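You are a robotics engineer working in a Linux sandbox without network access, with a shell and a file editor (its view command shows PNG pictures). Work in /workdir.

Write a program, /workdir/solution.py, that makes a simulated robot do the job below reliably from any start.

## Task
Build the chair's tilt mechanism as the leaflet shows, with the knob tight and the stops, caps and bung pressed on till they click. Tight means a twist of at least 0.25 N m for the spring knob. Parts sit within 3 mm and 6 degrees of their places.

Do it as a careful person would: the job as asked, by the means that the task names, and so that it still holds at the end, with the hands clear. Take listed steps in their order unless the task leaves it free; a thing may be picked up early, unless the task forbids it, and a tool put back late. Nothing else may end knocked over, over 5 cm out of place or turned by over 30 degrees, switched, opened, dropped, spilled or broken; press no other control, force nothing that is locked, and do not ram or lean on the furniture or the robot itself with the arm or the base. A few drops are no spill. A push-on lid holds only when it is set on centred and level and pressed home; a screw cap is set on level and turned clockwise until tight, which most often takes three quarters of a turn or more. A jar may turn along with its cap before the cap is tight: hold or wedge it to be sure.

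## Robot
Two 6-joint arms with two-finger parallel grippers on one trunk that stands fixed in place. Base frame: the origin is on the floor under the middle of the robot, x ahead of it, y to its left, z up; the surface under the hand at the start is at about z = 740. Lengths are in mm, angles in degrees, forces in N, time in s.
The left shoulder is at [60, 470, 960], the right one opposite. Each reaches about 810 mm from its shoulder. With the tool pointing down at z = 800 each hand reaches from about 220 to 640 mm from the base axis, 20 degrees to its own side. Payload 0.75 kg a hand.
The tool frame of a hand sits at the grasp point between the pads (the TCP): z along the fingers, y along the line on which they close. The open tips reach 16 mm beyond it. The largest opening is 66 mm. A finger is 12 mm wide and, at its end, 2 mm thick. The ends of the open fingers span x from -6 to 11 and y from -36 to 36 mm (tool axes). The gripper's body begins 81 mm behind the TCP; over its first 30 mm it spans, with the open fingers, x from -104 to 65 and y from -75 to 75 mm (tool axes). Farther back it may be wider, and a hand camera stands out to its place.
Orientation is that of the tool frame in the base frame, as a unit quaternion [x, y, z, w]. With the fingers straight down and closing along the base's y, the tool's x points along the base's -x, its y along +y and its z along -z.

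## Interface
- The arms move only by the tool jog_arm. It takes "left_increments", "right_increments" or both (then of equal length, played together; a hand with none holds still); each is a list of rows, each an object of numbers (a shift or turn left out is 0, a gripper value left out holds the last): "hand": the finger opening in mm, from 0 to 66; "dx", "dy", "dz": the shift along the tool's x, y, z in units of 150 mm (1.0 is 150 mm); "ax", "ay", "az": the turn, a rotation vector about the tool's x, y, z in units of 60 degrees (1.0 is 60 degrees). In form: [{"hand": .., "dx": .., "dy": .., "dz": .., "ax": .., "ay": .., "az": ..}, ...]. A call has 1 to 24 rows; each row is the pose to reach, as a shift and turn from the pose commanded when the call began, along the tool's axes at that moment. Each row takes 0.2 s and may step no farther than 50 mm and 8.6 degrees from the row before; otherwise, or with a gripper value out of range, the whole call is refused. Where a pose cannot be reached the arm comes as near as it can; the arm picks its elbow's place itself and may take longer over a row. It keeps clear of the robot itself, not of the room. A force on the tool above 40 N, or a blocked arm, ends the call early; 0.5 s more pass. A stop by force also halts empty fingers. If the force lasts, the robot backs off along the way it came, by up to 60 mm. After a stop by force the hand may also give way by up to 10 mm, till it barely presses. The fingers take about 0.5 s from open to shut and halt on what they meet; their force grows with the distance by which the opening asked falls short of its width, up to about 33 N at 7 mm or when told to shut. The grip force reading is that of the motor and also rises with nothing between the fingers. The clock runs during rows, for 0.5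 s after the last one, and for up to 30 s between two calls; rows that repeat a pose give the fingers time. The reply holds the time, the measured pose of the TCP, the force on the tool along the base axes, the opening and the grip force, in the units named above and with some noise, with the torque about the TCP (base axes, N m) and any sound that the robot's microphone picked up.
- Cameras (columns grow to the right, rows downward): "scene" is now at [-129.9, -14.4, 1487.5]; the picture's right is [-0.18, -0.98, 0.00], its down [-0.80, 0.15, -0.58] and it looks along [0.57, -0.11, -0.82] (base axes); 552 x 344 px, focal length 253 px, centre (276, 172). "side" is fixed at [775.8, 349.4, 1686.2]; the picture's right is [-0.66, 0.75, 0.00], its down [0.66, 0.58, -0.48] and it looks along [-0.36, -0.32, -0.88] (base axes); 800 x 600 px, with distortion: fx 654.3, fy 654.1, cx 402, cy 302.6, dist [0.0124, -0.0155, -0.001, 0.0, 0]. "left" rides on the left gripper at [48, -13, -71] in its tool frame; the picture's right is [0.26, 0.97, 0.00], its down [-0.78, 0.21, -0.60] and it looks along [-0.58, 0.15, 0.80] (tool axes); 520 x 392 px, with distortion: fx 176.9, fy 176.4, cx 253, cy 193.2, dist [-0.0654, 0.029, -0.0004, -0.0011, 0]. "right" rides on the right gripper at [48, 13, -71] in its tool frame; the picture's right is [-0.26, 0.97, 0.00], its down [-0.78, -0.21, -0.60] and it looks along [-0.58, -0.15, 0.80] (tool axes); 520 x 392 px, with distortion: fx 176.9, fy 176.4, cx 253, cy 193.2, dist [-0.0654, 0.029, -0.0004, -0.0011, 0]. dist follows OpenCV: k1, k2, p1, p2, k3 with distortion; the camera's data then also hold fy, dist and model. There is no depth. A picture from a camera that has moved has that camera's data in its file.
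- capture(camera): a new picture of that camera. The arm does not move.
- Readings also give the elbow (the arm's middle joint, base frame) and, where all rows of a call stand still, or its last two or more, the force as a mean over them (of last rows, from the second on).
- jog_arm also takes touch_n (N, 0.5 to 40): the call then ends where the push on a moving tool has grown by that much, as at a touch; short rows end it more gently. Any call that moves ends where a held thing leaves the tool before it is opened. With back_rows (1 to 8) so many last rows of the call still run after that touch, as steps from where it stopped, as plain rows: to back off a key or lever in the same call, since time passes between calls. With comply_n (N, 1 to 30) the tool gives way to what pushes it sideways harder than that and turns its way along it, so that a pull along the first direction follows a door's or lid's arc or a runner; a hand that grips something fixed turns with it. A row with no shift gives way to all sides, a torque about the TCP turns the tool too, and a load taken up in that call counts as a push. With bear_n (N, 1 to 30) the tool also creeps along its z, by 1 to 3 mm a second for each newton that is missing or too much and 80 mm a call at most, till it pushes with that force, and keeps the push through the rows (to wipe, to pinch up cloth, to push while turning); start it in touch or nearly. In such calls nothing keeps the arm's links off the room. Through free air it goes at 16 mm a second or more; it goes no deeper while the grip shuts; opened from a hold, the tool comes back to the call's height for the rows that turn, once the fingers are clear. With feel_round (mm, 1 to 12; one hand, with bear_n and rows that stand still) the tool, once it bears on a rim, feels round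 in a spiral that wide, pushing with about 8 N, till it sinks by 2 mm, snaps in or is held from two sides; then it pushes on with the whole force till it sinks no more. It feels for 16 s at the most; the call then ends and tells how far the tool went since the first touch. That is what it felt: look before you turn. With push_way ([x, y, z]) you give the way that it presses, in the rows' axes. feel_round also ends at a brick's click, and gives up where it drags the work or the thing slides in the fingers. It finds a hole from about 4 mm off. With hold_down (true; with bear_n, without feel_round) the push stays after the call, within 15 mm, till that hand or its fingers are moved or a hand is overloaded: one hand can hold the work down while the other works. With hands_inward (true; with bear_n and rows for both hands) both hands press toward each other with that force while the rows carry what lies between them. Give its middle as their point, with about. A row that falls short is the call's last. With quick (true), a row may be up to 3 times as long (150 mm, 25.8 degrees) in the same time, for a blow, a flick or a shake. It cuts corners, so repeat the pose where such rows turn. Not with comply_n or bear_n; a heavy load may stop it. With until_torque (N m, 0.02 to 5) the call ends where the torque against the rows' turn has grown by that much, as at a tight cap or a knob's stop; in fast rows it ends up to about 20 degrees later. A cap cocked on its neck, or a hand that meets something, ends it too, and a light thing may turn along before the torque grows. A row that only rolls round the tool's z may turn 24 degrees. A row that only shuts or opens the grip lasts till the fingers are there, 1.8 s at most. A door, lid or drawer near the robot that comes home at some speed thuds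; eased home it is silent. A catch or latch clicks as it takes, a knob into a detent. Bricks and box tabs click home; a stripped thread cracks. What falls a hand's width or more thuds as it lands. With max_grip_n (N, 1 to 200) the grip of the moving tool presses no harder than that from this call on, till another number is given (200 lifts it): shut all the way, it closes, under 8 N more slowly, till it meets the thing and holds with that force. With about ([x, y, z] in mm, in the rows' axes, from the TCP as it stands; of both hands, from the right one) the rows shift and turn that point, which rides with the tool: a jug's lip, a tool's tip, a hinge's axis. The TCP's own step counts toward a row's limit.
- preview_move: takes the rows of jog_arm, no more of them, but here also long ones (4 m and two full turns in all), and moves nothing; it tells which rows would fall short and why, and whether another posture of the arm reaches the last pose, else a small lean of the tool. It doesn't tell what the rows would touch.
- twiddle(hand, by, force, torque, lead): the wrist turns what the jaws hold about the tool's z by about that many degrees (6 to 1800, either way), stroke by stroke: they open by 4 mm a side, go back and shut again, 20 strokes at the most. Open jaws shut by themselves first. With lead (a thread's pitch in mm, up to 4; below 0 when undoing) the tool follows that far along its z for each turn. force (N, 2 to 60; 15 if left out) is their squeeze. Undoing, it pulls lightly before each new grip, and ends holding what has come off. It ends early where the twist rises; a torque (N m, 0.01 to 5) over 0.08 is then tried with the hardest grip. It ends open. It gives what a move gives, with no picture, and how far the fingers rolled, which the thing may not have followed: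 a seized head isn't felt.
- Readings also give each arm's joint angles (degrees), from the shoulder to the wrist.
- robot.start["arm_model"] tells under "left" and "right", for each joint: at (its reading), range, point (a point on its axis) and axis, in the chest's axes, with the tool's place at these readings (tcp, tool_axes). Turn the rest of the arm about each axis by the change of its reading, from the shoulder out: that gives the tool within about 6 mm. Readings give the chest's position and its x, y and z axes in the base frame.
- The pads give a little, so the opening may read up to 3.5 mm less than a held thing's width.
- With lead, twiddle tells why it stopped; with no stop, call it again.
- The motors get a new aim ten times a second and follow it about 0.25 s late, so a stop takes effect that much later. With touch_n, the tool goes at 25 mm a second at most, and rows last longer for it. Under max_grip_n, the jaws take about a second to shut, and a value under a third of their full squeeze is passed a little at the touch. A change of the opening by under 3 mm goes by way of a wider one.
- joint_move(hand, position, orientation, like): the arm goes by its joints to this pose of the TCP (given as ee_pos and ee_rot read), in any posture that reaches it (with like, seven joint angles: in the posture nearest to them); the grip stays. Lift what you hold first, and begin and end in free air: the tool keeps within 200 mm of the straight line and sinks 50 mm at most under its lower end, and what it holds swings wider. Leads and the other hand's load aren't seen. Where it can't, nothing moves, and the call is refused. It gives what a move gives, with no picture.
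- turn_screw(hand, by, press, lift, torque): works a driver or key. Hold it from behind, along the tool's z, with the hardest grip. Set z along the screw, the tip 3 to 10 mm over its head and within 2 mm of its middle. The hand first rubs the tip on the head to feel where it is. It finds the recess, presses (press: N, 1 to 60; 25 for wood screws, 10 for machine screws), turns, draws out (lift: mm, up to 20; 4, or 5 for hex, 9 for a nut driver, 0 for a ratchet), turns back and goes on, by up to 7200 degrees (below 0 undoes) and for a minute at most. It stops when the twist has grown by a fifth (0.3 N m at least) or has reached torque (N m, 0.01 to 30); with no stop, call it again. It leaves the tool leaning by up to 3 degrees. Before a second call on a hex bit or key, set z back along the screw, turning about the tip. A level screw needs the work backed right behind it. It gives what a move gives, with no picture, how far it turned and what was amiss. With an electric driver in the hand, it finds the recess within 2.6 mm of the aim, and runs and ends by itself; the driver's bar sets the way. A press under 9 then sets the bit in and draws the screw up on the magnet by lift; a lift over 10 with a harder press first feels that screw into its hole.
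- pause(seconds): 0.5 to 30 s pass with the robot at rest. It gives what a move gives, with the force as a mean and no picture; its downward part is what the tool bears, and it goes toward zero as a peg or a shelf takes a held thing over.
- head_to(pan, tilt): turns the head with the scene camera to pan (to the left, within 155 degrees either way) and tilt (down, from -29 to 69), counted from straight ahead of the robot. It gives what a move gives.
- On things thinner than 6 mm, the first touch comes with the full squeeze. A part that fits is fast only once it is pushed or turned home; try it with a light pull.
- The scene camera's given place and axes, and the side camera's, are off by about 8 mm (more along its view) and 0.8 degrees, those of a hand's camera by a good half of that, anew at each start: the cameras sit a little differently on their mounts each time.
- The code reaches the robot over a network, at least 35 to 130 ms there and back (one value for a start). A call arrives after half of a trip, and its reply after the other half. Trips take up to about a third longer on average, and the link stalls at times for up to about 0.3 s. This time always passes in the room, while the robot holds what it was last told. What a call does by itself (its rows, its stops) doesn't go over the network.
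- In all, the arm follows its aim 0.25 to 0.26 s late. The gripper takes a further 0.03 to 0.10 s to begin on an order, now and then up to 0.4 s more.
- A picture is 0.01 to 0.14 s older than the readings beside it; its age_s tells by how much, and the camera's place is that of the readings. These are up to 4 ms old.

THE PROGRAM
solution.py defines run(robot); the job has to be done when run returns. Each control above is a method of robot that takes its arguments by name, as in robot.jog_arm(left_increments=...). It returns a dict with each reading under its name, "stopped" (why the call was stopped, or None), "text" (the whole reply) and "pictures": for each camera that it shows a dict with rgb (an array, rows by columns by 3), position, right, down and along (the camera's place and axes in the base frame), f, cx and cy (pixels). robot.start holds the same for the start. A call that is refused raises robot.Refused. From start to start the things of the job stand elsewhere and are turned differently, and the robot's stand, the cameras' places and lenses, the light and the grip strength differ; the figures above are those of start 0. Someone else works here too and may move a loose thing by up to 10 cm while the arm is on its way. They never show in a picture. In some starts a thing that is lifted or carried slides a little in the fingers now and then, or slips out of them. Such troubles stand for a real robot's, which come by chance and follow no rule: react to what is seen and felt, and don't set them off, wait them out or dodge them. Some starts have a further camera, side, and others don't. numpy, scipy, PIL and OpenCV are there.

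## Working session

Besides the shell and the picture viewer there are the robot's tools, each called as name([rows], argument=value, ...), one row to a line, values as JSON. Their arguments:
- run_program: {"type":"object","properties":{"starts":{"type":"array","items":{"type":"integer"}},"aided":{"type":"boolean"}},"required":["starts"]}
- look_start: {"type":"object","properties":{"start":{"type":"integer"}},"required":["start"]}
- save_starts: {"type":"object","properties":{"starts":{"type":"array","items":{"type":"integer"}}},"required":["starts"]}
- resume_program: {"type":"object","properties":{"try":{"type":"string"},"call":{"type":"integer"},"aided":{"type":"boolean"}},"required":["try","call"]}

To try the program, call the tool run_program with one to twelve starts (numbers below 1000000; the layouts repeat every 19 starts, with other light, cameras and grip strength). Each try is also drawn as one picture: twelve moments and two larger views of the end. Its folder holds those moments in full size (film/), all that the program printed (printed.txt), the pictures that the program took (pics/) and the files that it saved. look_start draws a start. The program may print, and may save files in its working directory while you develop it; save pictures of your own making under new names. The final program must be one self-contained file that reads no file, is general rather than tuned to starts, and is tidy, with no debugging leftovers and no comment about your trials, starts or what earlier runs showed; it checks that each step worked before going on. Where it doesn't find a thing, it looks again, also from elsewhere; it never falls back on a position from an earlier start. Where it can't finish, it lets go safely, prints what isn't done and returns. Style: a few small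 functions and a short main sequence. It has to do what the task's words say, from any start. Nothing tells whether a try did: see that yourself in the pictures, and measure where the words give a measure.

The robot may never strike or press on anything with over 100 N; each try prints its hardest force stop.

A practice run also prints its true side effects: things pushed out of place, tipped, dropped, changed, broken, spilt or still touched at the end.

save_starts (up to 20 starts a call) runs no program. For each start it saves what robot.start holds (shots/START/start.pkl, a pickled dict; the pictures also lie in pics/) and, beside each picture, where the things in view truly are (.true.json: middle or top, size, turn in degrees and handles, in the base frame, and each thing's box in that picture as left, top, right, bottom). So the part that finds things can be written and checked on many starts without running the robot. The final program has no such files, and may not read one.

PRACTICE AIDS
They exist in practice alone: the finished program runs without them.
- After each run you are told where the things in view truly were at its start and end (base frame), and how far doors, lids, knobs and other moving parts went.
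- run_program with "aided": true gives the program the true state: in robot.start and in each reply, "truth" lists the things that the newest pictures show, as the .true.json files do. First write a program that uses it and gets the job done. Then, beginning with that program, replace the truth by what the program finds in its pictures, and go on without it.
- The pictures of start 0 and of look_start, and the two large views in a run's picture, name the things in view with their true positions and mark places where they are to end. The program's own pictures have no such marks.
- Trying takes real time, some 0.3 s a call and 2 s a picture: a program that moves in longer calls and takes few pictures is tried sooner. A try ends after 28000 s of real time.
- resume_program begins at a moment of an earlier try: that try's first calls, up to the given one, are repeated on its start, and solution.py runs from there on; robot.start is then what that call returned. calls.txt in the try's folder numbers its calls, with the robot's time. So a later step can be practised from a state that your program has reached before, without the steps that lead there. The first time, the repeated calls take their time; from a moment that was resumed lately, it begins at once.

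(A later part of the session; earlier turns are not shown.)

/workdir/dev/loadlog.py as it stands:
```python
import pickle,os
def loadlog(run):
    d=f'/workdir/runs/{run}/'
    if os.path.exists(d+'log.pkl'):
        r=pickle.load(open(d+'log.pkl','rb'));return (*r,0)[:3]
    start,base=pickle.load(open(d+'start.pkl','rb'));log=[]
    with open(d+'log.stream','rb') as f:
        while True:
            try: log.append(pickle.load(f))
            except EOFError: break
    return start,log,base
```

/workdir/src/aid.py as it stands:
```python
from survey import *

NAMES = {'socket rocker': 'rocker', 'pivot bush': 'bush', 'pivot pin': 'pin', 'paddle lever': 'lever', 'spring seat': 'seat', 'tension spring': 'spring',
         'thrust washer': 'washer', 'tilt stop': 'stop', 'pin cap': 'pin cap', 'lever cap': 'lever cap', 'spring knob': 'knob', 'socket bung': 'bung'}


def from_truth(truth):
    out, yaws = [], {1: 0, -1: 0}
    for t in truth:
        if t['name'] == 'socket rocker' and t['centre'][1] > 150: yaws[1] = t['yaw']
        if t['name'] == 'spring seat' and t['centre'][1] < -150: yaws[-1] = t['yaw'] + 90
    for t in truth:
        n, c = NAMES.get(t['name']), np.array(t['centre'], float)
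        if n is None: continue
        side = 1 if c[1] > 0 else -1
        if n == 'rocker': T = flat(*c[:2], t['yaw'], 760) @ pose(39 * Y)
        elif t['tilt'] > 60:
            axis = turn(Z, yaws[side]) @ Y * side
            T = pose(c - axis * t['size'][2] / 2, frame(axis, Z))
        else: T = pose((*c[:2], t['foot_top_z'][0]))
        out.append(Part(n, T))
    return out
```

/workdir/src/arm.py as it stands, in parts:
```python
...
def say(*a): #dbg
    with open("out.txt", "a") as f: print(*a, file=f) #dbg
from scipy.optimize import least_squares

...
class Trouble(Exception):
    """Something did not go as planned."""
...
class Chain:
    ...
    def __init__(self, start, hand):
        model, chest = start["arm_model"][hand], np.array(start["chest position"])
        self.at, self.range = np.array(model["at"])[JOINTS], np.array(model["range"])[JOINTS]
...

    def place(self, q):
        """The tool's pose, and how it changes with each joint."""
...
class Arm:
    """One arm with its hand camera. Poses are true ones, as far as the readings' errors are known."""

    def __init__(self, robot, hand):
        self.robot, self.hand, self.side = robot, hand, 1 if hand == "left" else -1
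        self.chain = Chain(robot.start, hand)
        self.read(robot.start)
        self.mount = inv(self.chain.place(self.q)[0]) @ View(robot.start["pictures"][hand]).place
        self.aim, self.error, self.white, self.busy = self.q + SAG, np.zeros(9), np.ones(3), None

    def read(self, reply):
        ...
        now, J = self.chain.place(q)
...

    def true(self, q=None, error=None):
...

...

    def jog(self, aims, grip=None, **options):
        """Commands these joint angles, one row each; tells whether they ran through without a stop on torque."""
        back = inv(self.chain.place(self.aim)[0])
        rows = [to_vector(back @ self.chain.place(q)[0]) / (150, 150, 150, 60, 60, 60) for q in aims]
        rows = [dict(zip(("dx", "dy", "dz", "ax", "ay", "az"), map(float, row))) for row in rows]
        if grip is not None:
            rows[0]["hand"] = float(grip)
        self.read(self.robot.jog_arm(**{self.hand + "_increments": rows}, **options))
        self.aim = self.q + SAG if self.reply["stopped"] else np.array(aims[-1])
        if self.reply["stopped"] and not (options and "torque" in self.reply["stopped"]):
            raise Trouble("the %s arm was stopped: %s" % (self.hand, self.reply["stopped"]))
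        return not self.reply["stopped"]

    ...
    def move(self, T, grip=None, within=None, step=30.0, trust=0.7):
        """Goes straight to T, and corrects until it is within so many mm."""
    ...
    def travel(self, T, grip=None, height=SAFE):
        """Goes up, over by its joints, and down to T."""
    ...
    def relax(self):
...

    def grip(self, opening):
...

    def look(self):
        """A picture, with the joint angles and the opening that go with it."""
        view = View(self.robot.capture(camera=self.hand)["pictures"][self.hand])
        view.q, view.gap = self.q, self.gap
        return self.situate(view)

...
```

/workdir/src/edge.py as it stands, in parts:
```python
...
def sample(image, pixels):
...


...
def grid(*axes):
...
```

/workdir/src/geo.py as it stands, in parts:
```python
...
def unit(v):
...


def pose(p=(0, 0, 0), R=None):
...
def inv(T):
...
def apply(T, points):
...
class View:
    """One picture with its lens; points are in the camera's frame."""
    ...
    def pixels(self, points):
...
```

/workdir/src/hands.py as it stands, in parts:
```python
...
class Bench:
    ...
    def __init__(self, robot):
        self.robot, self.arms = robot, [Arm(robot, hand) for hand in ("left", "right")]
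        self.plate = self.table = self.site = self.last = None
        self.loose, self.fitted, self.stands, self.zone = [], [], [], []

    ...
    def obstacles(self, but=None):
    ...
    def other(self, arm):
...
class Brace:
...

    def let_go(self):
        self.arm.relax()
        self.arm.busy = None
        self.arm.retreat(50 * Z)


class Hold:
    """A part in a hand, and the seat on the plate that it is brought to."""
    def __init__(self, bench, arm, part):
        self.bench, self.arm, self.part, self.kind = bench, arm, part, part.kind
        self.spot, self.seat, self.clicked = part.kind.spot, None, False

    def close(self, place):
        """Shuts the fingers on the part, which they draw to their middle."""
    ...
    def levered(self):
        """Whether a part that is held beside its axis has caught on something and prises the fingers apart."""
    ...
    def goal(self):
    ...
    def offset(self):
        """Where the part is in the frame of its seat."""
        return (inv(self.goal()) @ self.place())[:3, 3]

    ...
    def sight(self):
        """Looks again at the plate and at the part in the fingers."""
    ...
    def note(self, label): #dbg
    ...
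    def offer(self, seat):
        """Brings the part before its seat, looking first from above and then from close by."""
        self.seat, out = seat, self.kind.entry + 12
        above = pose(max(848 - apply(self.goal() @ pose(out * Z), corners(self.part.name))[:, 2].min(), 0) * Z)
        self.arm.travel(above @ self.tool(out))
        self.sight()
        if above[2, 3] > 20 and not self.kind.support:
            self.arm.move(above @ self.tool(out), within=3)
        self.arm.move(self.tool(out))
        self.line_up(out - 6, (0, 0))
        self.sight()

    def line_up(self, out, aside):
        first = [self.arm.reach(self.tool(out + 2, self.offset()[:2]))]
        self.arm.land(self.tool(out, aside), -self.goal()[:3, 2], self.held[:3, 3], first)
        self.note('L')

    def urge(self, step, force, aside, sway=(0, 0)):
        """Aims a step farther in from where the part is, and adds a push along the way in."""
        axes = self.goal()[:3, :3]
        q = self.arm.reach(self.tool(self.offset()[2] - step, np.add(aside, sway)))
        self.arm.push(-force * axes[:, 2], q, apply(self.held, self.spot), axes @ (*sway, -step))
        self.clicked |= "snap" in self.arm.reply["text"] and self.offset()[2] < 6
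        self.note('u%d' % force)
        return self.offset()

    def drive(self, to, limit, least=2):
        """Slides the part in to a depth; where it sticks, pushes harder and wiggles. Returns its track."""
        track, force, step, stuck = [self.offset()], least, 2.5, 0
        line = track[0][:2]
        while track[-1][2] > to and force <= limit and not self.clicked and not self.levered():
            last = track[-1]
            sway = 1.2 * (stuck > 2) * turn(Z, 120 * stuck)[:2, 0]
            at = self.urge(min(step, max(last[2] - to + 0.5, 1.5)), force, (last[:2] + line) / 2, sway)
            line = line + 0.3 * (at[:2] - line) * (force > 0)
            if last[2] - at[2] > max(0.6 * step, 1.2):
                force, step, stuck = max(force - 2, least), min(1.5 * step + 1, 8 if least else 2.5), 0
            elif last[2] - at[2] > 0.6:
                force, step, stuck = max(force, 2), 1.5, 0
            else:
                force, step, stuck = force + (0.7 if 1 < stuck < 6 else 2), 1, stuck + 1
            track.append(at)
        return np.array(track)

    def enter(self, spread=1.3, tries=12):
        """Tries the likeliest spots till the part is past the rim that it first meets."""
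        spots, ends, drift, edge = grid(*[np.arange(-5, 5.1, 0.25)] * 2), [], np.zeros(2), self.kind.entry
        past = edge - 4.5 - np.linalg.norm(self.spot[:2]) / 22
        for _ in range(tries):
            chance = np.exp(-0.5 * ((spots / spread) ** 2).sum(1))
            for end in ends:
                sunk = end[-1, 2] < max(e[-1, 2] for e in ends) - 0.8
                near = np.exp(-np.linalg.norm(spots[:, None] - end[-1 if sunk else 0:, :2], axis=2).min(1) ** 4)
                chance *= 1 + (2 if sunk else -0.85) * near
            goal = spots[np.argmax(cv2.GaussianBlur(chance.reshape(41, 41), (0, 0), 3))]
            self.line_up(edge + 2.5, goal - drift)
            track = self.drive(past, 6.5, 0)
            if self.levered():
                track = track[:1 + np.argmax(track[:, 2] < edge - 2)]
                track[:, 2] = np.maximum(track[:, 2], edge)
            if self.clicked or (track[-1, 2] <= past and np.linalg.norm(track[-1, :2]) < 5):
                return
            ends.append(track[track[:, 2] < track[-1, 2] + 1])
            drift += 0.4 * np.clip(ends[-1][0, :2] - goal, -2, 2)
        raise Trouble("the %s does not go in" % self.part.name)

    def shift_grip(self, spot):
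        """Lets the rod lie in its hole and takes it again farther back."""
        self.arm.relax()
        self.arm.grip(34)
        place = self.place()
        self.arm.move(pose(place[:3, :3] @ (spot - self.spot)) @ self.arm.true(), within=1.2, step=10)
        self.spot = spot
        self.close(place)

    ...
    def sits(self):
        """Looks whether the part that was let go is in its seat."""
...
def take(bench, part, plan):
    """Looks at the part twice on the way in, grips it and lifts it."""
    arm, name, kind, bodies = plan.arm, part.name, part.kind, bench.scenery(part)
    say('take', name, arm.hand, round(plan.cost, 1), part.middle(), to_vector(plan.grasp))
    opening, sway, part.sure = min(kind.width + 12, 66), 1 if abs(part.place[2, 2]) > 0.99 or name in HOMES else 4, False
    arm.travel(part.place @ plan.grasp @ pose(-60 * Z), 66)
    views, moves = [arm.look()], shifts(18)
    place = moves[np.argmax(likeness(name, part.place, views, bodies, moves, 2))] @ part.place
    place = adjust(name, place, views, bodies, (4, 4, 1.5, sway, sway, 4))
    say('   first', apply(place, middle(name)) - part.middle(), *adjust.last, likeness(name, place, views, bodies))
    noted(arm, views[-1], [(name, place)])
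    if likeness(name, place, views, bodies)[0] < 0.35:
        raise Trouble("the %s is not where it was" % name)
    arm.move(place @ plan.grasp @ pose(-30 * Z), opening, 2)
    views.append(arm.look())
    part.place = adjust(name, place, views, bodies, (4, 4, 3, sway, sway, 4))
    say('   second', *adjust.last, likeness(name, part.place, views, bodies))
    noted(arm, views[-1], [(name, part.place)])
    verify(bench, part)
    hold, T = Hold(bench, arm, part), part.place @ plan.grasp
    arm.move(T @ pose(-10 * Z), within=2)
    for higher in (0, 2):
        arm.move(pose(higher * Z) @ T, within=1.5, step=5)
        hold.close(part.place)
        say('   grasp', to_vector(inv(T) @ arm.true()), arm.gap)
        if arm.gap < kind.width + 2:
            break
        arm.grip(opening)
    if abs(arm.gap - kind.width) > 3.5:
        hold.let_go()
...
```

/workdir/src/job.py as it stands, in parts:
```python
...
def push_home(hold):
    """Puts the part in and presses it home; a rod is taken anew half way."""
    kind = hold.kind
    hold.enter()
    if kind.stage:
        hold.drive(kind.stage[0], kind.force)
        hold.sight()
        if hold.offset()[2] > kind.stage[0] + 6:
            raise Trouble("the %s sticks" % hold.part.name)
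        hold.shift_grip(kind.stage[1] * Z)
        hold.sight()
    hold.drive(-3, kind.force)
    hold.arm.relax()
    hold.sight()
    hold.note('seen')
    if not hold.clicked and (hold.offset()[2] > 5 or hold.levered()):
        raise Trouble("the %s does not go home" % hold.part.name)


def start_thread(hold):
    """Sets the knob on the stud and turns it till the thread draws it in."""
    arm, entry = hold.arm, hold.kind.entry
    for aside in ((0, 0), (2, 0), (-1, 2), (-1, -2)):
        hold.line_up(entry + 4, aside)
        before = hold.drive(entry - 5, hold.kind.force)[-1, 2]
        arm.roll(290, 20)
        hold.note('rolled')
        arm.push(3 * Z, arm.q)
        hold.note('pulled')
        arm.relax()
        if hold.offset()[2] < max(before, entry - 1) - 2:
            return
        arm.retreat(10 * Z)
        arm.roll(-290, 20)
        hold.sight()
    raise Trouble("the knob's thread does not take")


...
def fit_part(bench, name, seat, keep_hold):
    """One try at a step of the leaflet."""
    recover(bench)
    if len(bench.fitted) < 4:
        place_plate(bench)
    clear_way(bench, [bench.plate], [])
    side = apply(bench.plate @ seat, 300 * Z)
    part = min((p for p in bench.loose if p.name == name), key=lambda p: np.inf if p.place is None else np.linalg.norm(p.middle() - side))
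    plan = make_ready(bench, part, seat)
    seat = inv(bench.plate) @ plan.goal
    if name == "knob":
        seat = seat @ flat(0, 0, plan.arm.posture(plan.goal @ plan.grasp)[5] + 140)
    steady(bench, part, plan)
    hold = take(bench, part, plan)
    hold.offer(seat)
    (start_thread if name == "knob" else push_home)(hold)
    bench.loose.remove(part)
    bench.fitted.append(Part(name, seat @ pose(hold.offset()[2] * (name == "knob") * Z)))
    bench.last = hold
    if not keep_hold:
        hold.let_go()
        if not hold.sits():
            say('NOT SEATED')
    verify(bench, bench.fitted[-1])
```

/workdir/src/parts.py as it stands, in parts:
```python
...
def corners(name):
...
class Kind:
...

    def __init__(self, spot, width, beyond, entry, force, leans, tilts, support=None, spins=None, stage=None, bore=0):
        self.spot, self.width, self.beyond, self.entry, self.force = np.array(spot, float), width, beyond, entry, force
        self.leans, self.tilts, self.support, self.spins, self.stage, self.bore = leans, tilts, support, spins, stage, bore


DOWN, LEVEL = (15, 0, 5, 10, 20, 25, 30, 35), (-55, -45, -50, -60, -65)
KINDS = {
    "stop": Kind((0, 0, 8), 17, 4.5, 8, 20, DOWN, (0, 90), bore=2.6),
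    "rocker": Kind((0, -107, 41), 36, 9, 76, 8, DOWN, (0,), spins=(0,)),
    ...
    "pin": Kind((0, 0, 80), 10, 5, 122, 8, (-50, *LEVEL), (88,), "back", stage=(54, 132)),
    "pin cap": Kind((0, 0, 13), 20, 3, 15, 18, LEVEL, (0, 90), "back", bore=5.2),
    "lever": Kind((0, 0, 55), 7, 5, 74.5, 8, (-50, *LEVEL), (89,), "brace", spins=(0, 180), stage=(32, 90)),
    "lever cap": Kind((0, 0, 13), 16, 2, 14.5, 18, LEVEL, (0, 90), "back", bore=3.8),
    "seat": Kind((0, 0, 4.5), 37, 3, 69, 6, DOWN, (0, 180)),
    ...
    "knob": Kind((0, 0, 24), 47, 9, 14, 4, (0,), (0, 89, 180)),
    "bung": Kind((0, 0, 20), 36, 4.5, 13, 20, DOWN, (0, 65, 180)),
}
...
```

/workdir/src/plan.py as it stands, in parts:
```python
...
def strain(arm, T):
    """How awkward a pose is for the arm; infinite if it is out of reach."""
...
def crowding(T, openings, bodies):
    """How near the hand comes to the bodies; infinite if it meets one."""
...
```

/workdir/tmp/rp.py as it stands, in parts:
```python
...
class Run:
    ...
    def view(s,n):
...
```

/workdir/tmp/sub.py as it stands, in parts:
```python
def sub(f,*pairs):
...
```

View /workdir/runs/043_start56/film.png

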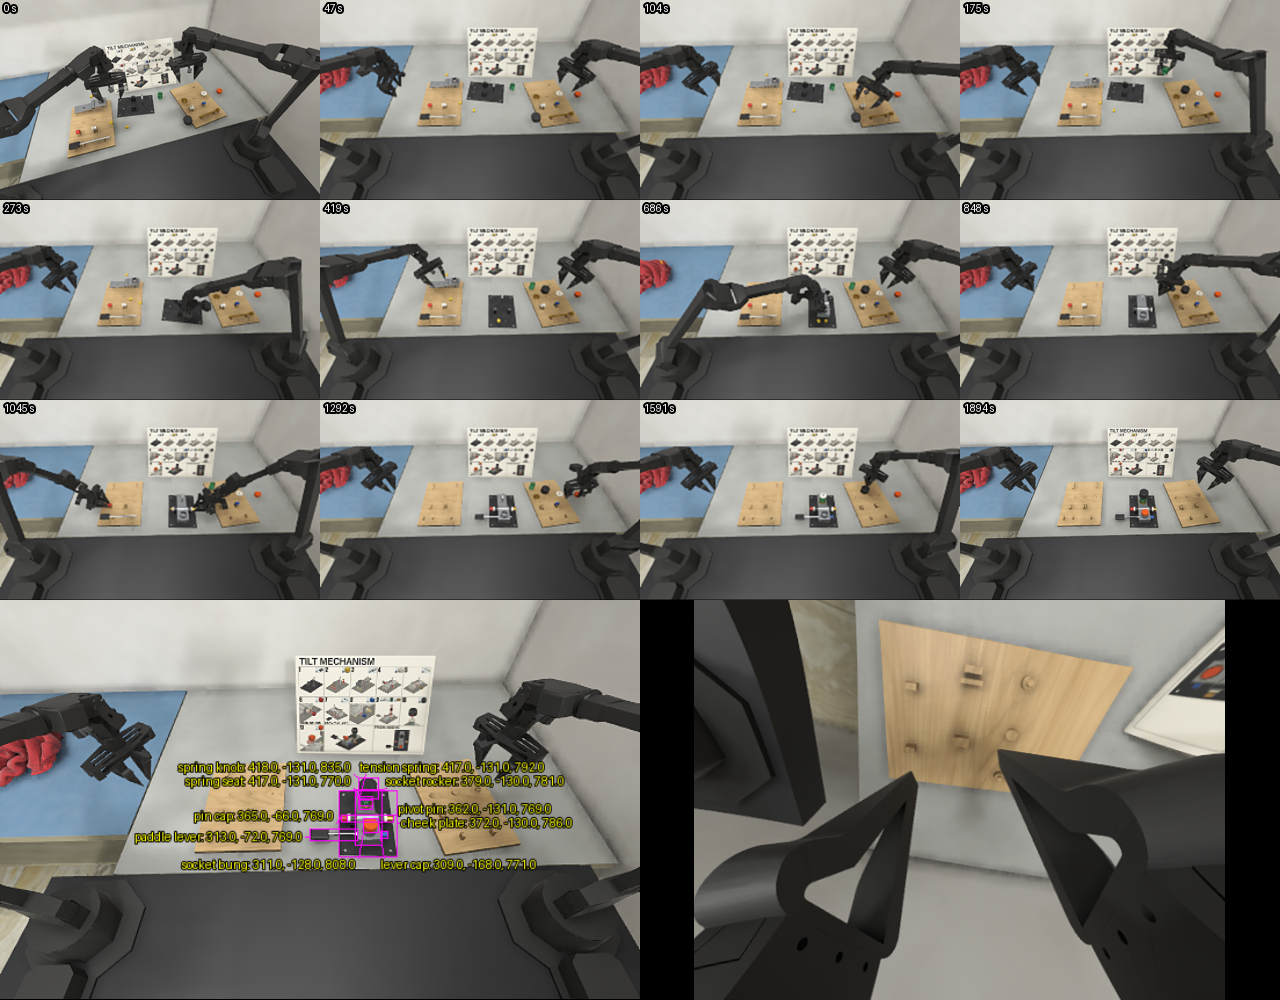

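```bash
cd /workdir/tmp; for r in 043_start56 043_start41; do python o.py $r 0 99 2 | grep -E "^(=====|seated)" | tr '\n' ' ' | sed 's/===== /\n/g' | cut -c1-110; done; for r in 043_start56 043_start41; do python o.py $r 0 99 2 | grep -E "^(take|second|grasp)" | awk '/^take/{printf "\n%s %s %s ",$2,$3,$4} /^second/{printf "z %s ",$4} /^grasp/{printf "g %s ",$NF}'; done
```

```text
0 stop #60 seated [-0.2 0.3 0.1 0.1 0 0] [74 74] [1] 
1 stop #217 seated [-0.6 -0.6 -0.1 0 0 0] [61 82] [1] 
2 stop #254 seated [-0.3 0.3 0.5 0 0.1 0] [74 74] [0.9] 
3 rocker #324 seated [1.3 0.8 2.8 0.2 -0.3 -0.1] [391 477] [0.7] 
4 bush #377 seated [-0.2 0.5 1.3 0 -0.1 0] [55 64] [0.8] 
5 bush #449 
6 pin #496 
7 pin cap #559 seated [0.6 0.3 0.8 0 0 0] [89 94] [0.9] 
8 lever #593 
9 lever cap #653 
9 lever cap #675 
9 lever cap #714 seated [0.1 -0.5 -0.5 0 0 0] [55 79] [0.7] 
10 seat #772 seated [0.7 0 1.1 0 0 0] [73 73] [1] 
11 spring #814 seated [-0.6 -0.4 1.6 0.1 -0.1 0] [129 130] [0.9] 
12 washer #852 seated [-0.9 -0.4 0.5 0 0 0] [18 72] [0.3] 
13 knob #886 
13 knob #901 
14 bung #932 seated [0.3 0.5 0.7 0 0 0] [22 39] [0.4] 
14 bung #1006 seated [0.5 0.6 1.8 0 0 0] [73 73] [1] 

0 stop #60 seated [0 0.7 0.6 0 0 0] [78 80] [1] 
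1 stop #151 seated [0.2 0.4 0.1 0.1 0 0] [78 78] [0.9] 
2 stop #192 seated [-0.7 -0.5 0.6 0 0 0] [70 82] [1] 
3 rocker #237 seated [-0.9 0.6 1.8 0.8 0 1.1] [413 543] [0.7] 
4 bush #288 seated [-0.3 0.2 1.6 0 -0.1 0] [46 55] [0.7] 
5 bush #383 
6 pin #426 
6 pin #482 
6 pin #557 

knob right 0.4 z -0.9 g 48.1 
spring right 0.1 z -1 g 29.9 
stop left 4.4 z 0.5 g 16.9 
stop left 8.2 z 1.9 g 16.9 
stop left 11.1 z 1.2 g 16.9 
stop left 18.0 z 0.4 g 16.9 
stop right 7.0 z 0.8 g 16.9 
rocker left 1.0 z -0.1 g 35.6 
bush right 6.2 z -0.4 g 22.4 
bush left 5.5 z 0.6 g 22.4 
pin right 2.9 z 2.5 g 8.8 
pin cap left z -0.7 g 19.5 
lever left 3.3 z -2.4 g 6.8 
lever cap right z -2.3 g 22.9 g 22.9 
lever cap right z -3.5 g 22.9 g 22.6 
lever cap right z -3.4 g 22.9 g 15.9 
seat right 5.6 z -1 g 35.9 
spring right 0.6 z -2.8 g 29.9 
washer right 2.9 z -0.7 g 34.8 
knob right 0.4 z 0.4 g 47.6 
knob right 0.4 z -0.1 g 47.8 
bung right 4.3 z -0.6 g 34.6 
knob right 0.3 z 0.3 g 47.2 
stop left 6.3 z -1.4 g 16.9 
stop left 6.8 z -0.6 g 17.3 
stop left 15.6 z 0.9 g 16.9 
rocker left 0.6 z 0.4 g 35.6 
bush right 5.6 z 0.7 g 22.3 
bush left 6.0 z -1 g 22.3 
pin right 2.3 z -0.1 g 9.0 
pin right 8.1 z 0.1 g 9.0 
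pin right 6.0 z 0.3 g 9.0 
```

```bash
cd /workdir/tmp; python - <<'E'
from sub import sub
sub('arm.py','''    def __init__(self, robot, hand):
        self.robot, self.hand, self.side = robot, hand, 1 if hand == "left" else -1
''','''    def __init__(self, robot, hand, sounds):
        self.robot, self.hand, self.side, self.sounds = robot, hand, 1 if hand == "left" else -1, sounds
''',
'''    def jog(self, aims, grip=None, **options):''','''    def listen(self, reply):
        """Notes the sounds of parts that click on or come off."""
        self.sounds += re.findall(r"\\b(snap|pop)\\b", reply["text"])
        return reply

    def jog(self, aims, grip=None, **options):''',
'''self.read(self.robot.jog_arm(**{self.hand + "_increments": rows}, **options))''','''self.read(self.listen(self.robot.jog_arm(**{self.hand + "_increments": rows}, **options)))''',
'''View(self.robot.capture(camera=self.hand)["pictures"][self.hand])''','''View(self.listen(self.robot.capture(camera=self.hand))["pictures"][self.hand])''',
'from scipy.optimize import least_squares','import re\nfrom scipy.optimize import least_squares')
sub('hands.py','''        self.robot, self.arms = robot, [Arm(robot, hand) for hand in ("left", "right")]
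''','''        self.robot, self.sounds = robot, []
        self.arms = [Arm(robot, hand, self.sounds) for hand in ("left", "right")]
''',
'''        self.spot, self.seat, self.clicked = part.kind.spot, None, False
''','''        self.spot, self.lead, self.seat = part.kind.spot, 0 * Z, None
''',
'''    def let_go(self):
        self.arm.relax()
        self.arm.grip(min(''','''    def clicked(self):
        return self.kind.clicks and self.bench.sounds[-1:] == ["snap"]

    def let_go(self):
        self.arm.relax()
        self.arm.grip(min(''',
'''        """Where the part is in the frame of its seat."""
        return (inv(self.goal()) @ self.place())[:3, 3]''','''        """How far the part's leading point is from where it belongs, along the axes of the seat."""
        return apply(inv(self.goal()) @ self.place(), self.lead) - self.lead''',
'''        self.seat, out = seat, self.kind.entry + 12
''','''        self.seat, out = seat, self.kind.entry + 12
        self.bench.sounds.clear()
''',
'''-self.goal()[:3, 2], self.held[:3, 3], first)''','''-self.goal()[:3, 2], apply(self.held, self.lead), first)''',
'''        self.clicked |= "snap" in self.arm.reply["text"] and self.offset()[2] < 6
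''','''        if self.offset()[2] > 6:
            self.bench.sounds.clear()
''',
'''        """Slides the part in to a depth; where it sticks, pushes harder and wiggles. Returns its track."""
        track, force, step, stuck = [self.offset()], least, 2.5, 0
        line = track[0][:2]
        while track[-1][2] > to and force <= limit and not self.clicked and not self.levered():''','''        """Pushes the part in to a depth; where it sticks, pushes harder and wiggles. Returns its track.

        Without a least force it only feels its way and yields to the sides; else it keeps its line.
        """
        track, force, step, stuck = [self.offset()], least, 2.5, 0
        line, give = track[0][:2], -0.4 if least else 0.5
        while track[-1][2] > to and force <= limit and not self.clicked() and not self.levered():''',
'''force, (last[:2] + line) / 2, sway)
            line = line + 0.3 * (at[:2] - line) * (force > 0)''','''force, line + give * (last[:2] - line), sway)
            line = line + 0.3 * (at[:2] - line) * (force > 0 == least)''',
'''    def enter(self, spread=1.3, tries=12):
        """Tries the likeliest spots till the part is past the rim that it first meets."""
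        spots, ends, drift, edge = grid(*[np.arange(-5, 5.1, 0.25)] * 2), [], np.zeros(2), self.kind.entry
        past = edge - 4.5 - np.linalg.norm(self.spot[:2]) / 22
        for _ in range(tries):
            chance = np.exp(-0.5 * ((spots / spread) ** 2).sum(1))
''','''    def enter(self, edge, centre=(0, 0)):
        """Tries the likeliest spots round the centre till the part is past a rim that it meets so far out."""
        steps, ends, drift = grid(*[np.arange(-6, 6.1, 0.3)] * 2), [], np.zeros(2)
        ray = unit(self.goal()[:3, 3] + edge * self.goal()[:3, 2] - (self.arm.true() @ self.arm.mount)[:3, 3]) @ self.goal()[:3, :2]
        doubt = (1.15 + np.linalg.norm(self.lead[:2]) / 100) ** 2 * np.eye(2) + 1.6 ** 2 * np.outer(ray, ray)
        spots, past = steps + centre, max(edge - 4.5 - np.linalg.norm(self.spot[:2]) / 22, 3.5)
        for _ in range(16):
            chance = np.exp(-0.5 * (steps @ np.linalg.inv(doubt) * steps).sum(1))
''',
'''chance.reshape(41, 41), (0, 0), 3))]''','''chance.reshape(41, 41), (0, 0), 2.5))]''',
'''            if self.clicked or (track[-1, 2] <= past and np.linalg.norm(track[-1, :2]) < 5):
                return
''','''            if self.clicked() or (track[-1, 2] <= past and np.linalg.norm(track[-1, :2] - centre) < 6):
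                self.lead = self.spot
                return
''',
'''    def shift_grip(self, spot):''','''    def slide(self, to):
        """Pushes the part on to a depth; where it is held up well short of that, searches for the way past."""
        for _ in range(4):
            track = self.drive(to, self.kind.force)
            caught = self.levered()
            self.arm.relax()
            self.sight()
            self.note('seen')
            if self.clicked() or (self.offset()[2] < max(to, 0) + 5 and not caught):
                return
            self.enter(track[-2:][0, 2] if caught else self.offset()[2], track[0, :2] / 2)
        raise Trouble("the %s does not go home" % self.part.name)

    def press(self):
        """Presses on the end of the part with the shut fingertips till it clicks."""
        tool, end, forces = self.tool(0), corners(self.part.name)[:, 2].max() * Z, (2, 5, 9, 13, 17, 21)
        tip = 3.3 - 5 * np.clip(3 * tool[:3, 0] @ self.goal()[:3, 2], -1, 1), 0, 16
        finger = Hold(self.bench, self.arm, self.part)
        finger.seat, finger.spot, finger.lead = self.seat, end, end
        finger.held = pose(tip) @ inv(pose(apply(self.goal(), end), tool[:3, :3])) @ self.goal()
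        self.arm.move(finger.tool(12), 0)
        finger.line_up(5, (0, 0))
        before = self.clicked()
        for force in forces[:3] if before else forces:
            finger.urge(np.clip(finger.offset()[2], 1, 4), force, (0, 0))
            if self.clicked() and not before:
                break
        self.arm.relax()
        self.arm.move(finger.tool(12))
        self.arm.move(finger.tool(12) @ pose(-35 * Z), 50)

    def shift_grip(self, spot):''',
'''        self.spot = spot
        self.close(place)''','''        self.spot = self.lead = spot
        self.close(place)''',
'''    arm.travel(part.place @ plan.grasp @ pose(-60 * Z), 66)
''','''    lookouts = [part.place @ plan.grasp @ pose((0, aside, -60)) for aside in (35, -35, 0)]
    costs = [strain(arm, T) + crowding(T, 66, bench.obstacles()) for T in lookouts[:2]] + [8]
    arm.travel(lookouts[np.argmin(costs)], 66)
''','for higher in (0, 2):','for higher in (0, 2, 4):')
sub('parts.py','''        self.leans, self.tilts, self.support, self.spins, self.stage, self.bore = leans, tilts, support, spins, stage, bore
''','''        self.leans, self.tilts, self.support, self.spins, self.stage, self.bore = leans, tilts, support, spins, stage, bore
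        self.clicks = clicks
''','''spins=None, stage=None, bore=0):''','''spins=None, stage=None, bore=0, clicks=False):''',
'''17, 4.5, 8, 20, DOWN, (0, 90), bore=2.6)''','''17, 4.5, 8, 6, DOWN, (0, 90), bore=2.6, clicks=True)''',
'''15, 18, LEVEL, (0, 90), "back", bore=5.2)''','''15, 8, LEVEL, (0, 90), "back", bore=5.2, clicks=True)''',
'''14.5, 18, LEVEL, (0, 90), "back", bore=3.8)''','''14.5, 8, LEVEL, (0, 90), "back", bore=3.8, clicks=True)''',
'''4.5, 13, 20, DOWN, (0, 65, 180))''','''4.5, 13, 6, DOWN, (0, 65, 180), clicks=True)''')
sub('job.py','''    kind = hold.kind
    hold.enter()
    if kind.stage:
        hold.drive(kind.stage[0], kind.force)
        hold.sight()
        if hold.offset()[2] > kind.stage[0] + 6:
            raise Trouble("the %s sticks" % hold.part.name)
        hold.shift_grip(kind.stage[1] * Z)
        hold.sight()
    hold.drive(-3, kind.force)
    hold.arm.relax()
    hold.sight()
    hold.note('seen')
    if not hold.clicked and (hold.offset()[2] > 5 or hold.levered()):
        raise Trouble("the %s does not go home" % hold.part.name)
''','''    kind = hold.kind
    hold.enter(kind.entry)
    if kind.stage:
        hold.slide(kind.stage[0])
        hold.shift_grip(kind.stage[1] * Z)
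        hold.sight()
    hold.slide(-3)


def make_click(hold):
    """Presses the part, which has been let go, till it has clicked and stays on."""
    bench, back = hold.bench, hold.bench.other(hold.arm).busy
    for _ in range(3):
        hold.press()
        if isinstance(back, Hold):
            back.drive(-3, 3)
            back.arm.relax()
        seated = hold.sits()
        say('   sounds', bench.sounds)
        if hold.clicked() or not seated:
            break
    return seated
''','''hold.drive(entry - 5, hold.kind.force)[-1, 2]''','''hold.drive(entry - 5, hold.kind.force, 0)[-1, 2]''',
'''        if not hold.sits():
            say('NOT SEATED')
''','''        if not hold.sits() or (hold.kind.clicks and not make_click(hold)):
            say('NOT SEATED')
''')
E
cat mock.py
```

```text
"""dry run of the plans on true layouts, no pictures"""
import sys,pickle,time,os
sys.path.insert(0,'/workdir');sys.path.insert(0,'/workdir/tmp')
src=open('/workdir/solution.py').read()
g={'__name__':'sol'};exec(compile(src,'solution.py','exec'),g);globals().update({k:v for k,v in g.items() if not k.startswith('__')})
from truth import truth
VERB=os.environ.get('V')
def say(*a):
    if VERB or a[0] in('TROUBLE',) or (isinstance(a[0],str) and a[0].split()[0:1] in(['plans'],['drag'],['spin'],['laying'],['edge'],['brace'],['HIT']) ): LOG.append(' '.join(str(x) for x in a))
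np.set_printoptions(legacy='1.25',precision=0)
g['say']=say;g['verify']=g['noted']=g['checkpoint']=lambda *a:None;g['extra']=lambda r:[]
class R:
    n=0;Refused=KeyError
def jog(self,aims,grip=None,**o):
    R.n+=1;last=self.aim
    for a in aims:
        d=gap_between(self.chain.place(last)[0],self.chain.place(a)[0]);last=a
        assert np.linalg.norm(d[:3])<50 and (np.linalg.norm(d[3:])<8.6 or np.linalg.norm(d[:3])<1),d
        assert np.all(np.abs(a)[5]<178),a
        self.q=np.clip(self.q,a-SAG-PLAY,a-SAG+PLAY)
        pts=apply(self.true(),hand_shell(self.gap if grip is None or grip==0 else grip));other=B.other(self)
        near=[p for p in B.loose if p.place is not None and np.linalg.norm(p.middle()-self.true()[:3,3])<70]
        held=self.busy.part if isinstance(self.busy,Hold) else None
        bodies=[('table',GROUND),('hand',(hand_model(other.gap),other.true())),('plate',B.work()[0])]+[('tray',b) for b in B.table.bodies]+[(p.name,(MODELS[p.name],p.place)) for p in B.loose if p not in near and p is not held and p.place is not None]
        for n,b in bodies:
            c=clearance(pts,b)
            fn=[f.name for f in __import__('traceback').extract_stack() if f.filename=='solution.py'] if c<-2 else 0
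            if c<-2 and not {'push','let_go'}&set(fn) and not(n=='plate' and ('spin' in fn or 'drag' in fn or 'steady' in fn)): 
                s='HIT %s %s %s'%(self.hand,n,fn[1:4])
                if s not in LOG: LOG.append(s)
    assert len(aims)<=24
    self.aim=np.array(aims[-1])
    if grip is not None:
        self.gap=grip
        if grip==0 and hasattr(R,'closing'): self.gap=R.closing
    self.reply={'text':'',self.hand+'_ft_torque':[0,0,0]}
    return 'until_torque' not in o
Arm.jog=jog
oc=Hold.close
def close(s,place): R.closing=s.kind.width;oc(s,place)
Hold.close=close
class V: place=np.eye(4)
Arm.look=lambda s:V();Bench.relock=lambda *a:None
g['likeness']=lambda n,p,v,b,m=np.eye(4)[None],w=1:1-np.linalg.norm(m[:,:3,3],axis=1)/100
def adj(n,p,*a,**k): return p
Hold.sits=lambda s:True;adj.last=();g['adjust']=adj
def ident(name,spot,*a):
    p=min((p for p in B.loose if p.name==name),key=lambda p:np.linalg.norm(p.middle()[:2]-spot))
    P=p.place;t=np.degrees(np.arccos(np.clip(P[2,2],-1,1)))
    if getattr(p,'laid',0):
        tilt=min(p.kind.tilts,key=lambda a:abs(a-t));c=p.middle();z=TRAY if any(tr.outside(c)<0 for tr in B.table.trays) else TABLE
        P=pose((*c[:2],z))@resting(name,tilt,heading_of(-P[:3,2]) if tilt%180 else heading_of(P[:,0]))
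    return 1,P
g['identify']=ident;g['bore_seen']=lambda *a:1
od=Hold.set_down
def sd(s,p): od(s,p);s.part.laid=1
Hold.set_down=sd
g['start_thread']=lambda h:(h.line_up(18,(0,0)),h.drive(9,4),h.arm.roll(290,20))
def tight(h):
    h.arm.grip(64);h.arm.roll(-150-h.arm.q[5],22);h.arm.roll(300,22)
g['tighten']=tight
def one(i,seed=0):
    global B,LOG
    LOG=[];t0=time.time();R.n=0;rng=np.random.default_rng(seed+i)
    R.start=pickle.load(open(f'/workdir/shots/{i}/start.pkl','rb'));T=truth(i);B=Bench(R)
    t=thing(T,'cheek plate');B.plate=flat(*t['centre'][:2],t['yaw'],TABLE)
    ro,pin,se=thing(T,'socket rocker'),thing(T,'pivot pin'),thing(T,'spring seat')
    B.table=Table.__new__(Table);B.table.trays=[]
    for side,c,yaw,off in((1,ro['centre'],ro['yaw'],(-122,0,0)),(-1,pin['centre'],se['yaw']+90,(117,3,0))):
        tr=Tray.__new__(Tray);tr.side,tr.half=side,np.divide(TRAYS[side],2);tr.place=flat(*c[:2],yaw,TABLE)@pose(off)
        tr.solids=[box(tr.half[0]*np.array((-1,1)),tr.half[1]*np.array((-1,1)),(0,12),'wood')];B.table.trays.append(tr)
    B.table.bodies=[(t.solids,t.place) for t in B.table.trays]+[(LEAFLET,flat(max(t.place[0,3]+t.half[0] for t in B.table.trays),np.mean([t.place[1,3] for t in B.table.trays]),0,TABLE))];B.table.edge=min(t.place[0,3]-t.half[0] for t in B.table.trays)-30
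    B.loose=from_truth(T)
    for p in B.loose:
        if p.name in HOMES: p.sure=True;B.stands.append(stand_under(p.name,p.place))
        else:
            t=thing(T,[k for k,v in NAMES.items() if v==p.name][0],p.middle())
            Rm=turn(Z,rng.uniform(0,360))@turn(Y,-t['tilt']);p.place=pose(t['centre']-Rm@middle(p.name),Rm)
    B.site=choose_site(B);say('edge',round(B.table.edge),'site',B.site[:2,3])
    for a in B.arms: a.park(66)
    fails=0
    while len(B.fitted)<15 and fails<2:
        k=len(B.fitted)
        try: fit_part(B,*STEPS[k],k+1<15 and KINDS[STEPS[k+1][0]].support=='back');fails=0;k==13 and tight(B.last)
        except Trouble as e:
            import traceback;say('TROUBLE',k,e,[f.name for f in traceback.extract_tb(e.__traceback__)][2:]);fails+=1
    print('=====',i,'fitted',len(B.fitted),'calls',R.n,round(time.time()-t0),'s');print('\n'.join(LOG))
for i in sys.argv[1:]: one(int(i))
```

```bash
cd /workdir; python show.py 043_start56 852-1010; python show.py 043_start56 $(python show.py 043_start56 870-890 | tr -d 'rl*' | tr ' ' ','),1006 3 40,260,140,400
```

```text
852r* 855r* 858r* 867r* 871r* 882r* 886r* 889r 891r* 893r* 895r* 907r 909r* 912r* 914r* 922r* 926r* 935r 943r 953r 963r 971r 981r 990r 998r 1006r* 1010r
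```

View /workdir/tmp/a.png

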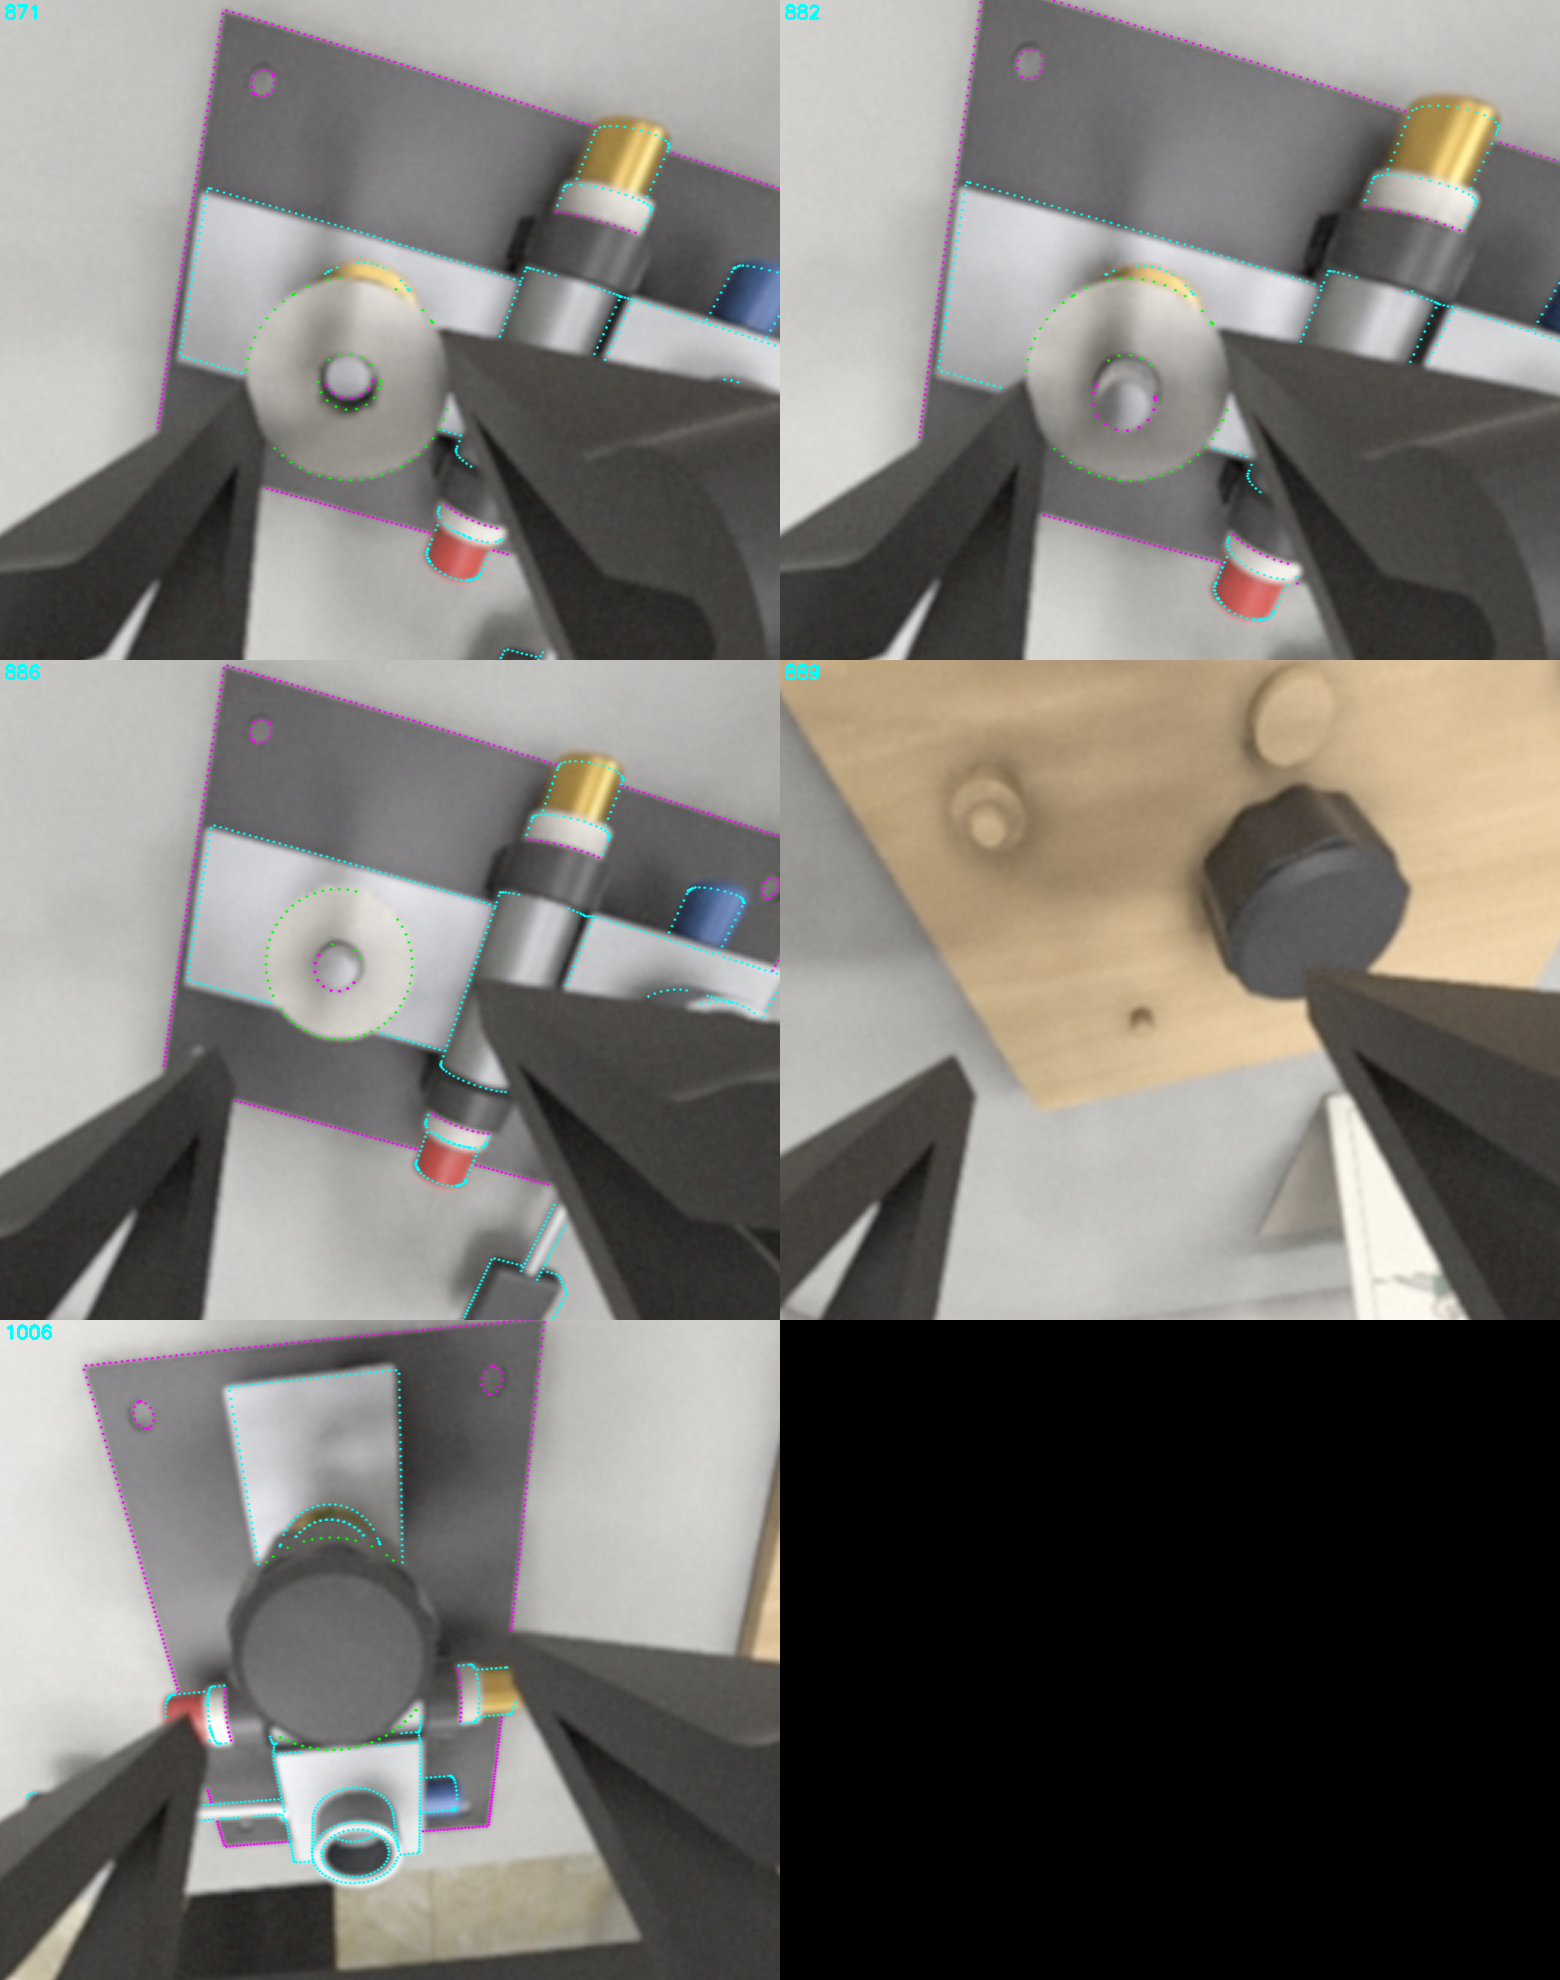

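```bash
cd /workdir/tmp; python - <<'E'
from rp import *
r=Run('043_start56')
for n,pts in ((886,{'washer':(245,118),'w2':(262,150),'steel':(220,125),'s2':(290,150),'table':(160,100),'bush':(330,97)}),(882,{'washer':(238,160),'steel':(210,130),'table':(160,100),'bush':(355,103)})):
    v=r.view(n);L=np.log(cv2.GaussianBlur(v.rgb.astype(np.float32),(0,0),1)/v.white+8)
    print({k:np.round([L[y,x,0]-L[y,x,1],L[y,x,2]-L[y,x,1],L[y,x,1]],3).tolist() for k,(x,y) in pts.items()})
for run in ('043_start41','042_start2','042_start19','042_start15'):
    r=Run(run);out={}
    for n,h,mount,gap,items in r.notes:
        for name,T in items[:1]:
            if name in('washer','bush','rocker'):
                v=r.view(n+1);L=np.log(cv2.GaussianBlur(v.rgb.astype(np.float32),(0,0),1)/v.white+8).astype(np.float32)
                P={'washer':[(12,0,5),(-12,0,5),(0,12,5),(0,-12,5)],'bush':[(0,0,18)],'rocker':[(15,20,7),(-15,-20,7),(0,-78,28)]}[name]
                c=sample(L,v.pixels(apply(T,P))[None])[0];out.setdefault(name,[]).extend(np.c_[c[:,0]-c[:,1],c[:,2]-c[:,1]])
    print(run,{k:np.round(np.median(v,0),3).tolist() for k,v in out.items()})
E
```

```text
{'washer': [0.013000000268220901, -0.004000000189989805, 5.192999839782715], 'w2': [0.012000000104308128, -0.007000000216066837, 5.236000061035156], 'steel': [-0.01899999938905239, 0.05299999937415123, 5.258999824523926], 's2': [-0.013000000268220901, 0.057999998331069946, 5.01800012588501], 'table': [-0.007000000216066837, 0.00800000037997961, 5.206999778747559], 'bush': [0.013000000268220901, -0.007000000216066837, 5.329999923706055]}
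{'washer': [0.009999999776482582, -0.024000000208616257, 4.973999977111816], 'steel': [-0.010999999940395355, 0.05400000140070915, 5.245999813079834], 'table': [-0.007000000216066837, 0.004999999888241291, 5.269999980926514], 'bush': [0.014000000432133675, -0.013000000268220901, 5.357999801635742]}
043_start41 {'rocker': [-0.01600000075995922, 0.03700000047683716], 'bush': [0.00800000037997961, -0.008999999612569809]}
042_start2 {'rocker': [-0.009999999776482582, 0.028999999165534973], 'bush': [0.01600000075995922, -0.014000000432133675], 'washer': [0.009999999776482582, -0.014999999664723873]}
042_start19 {'rocker': [0.0020000000949949026, 0.01600000075995922]}
042_start15 {'rocker': [-0.006000000052154064, 0.020999999716877937]}
```

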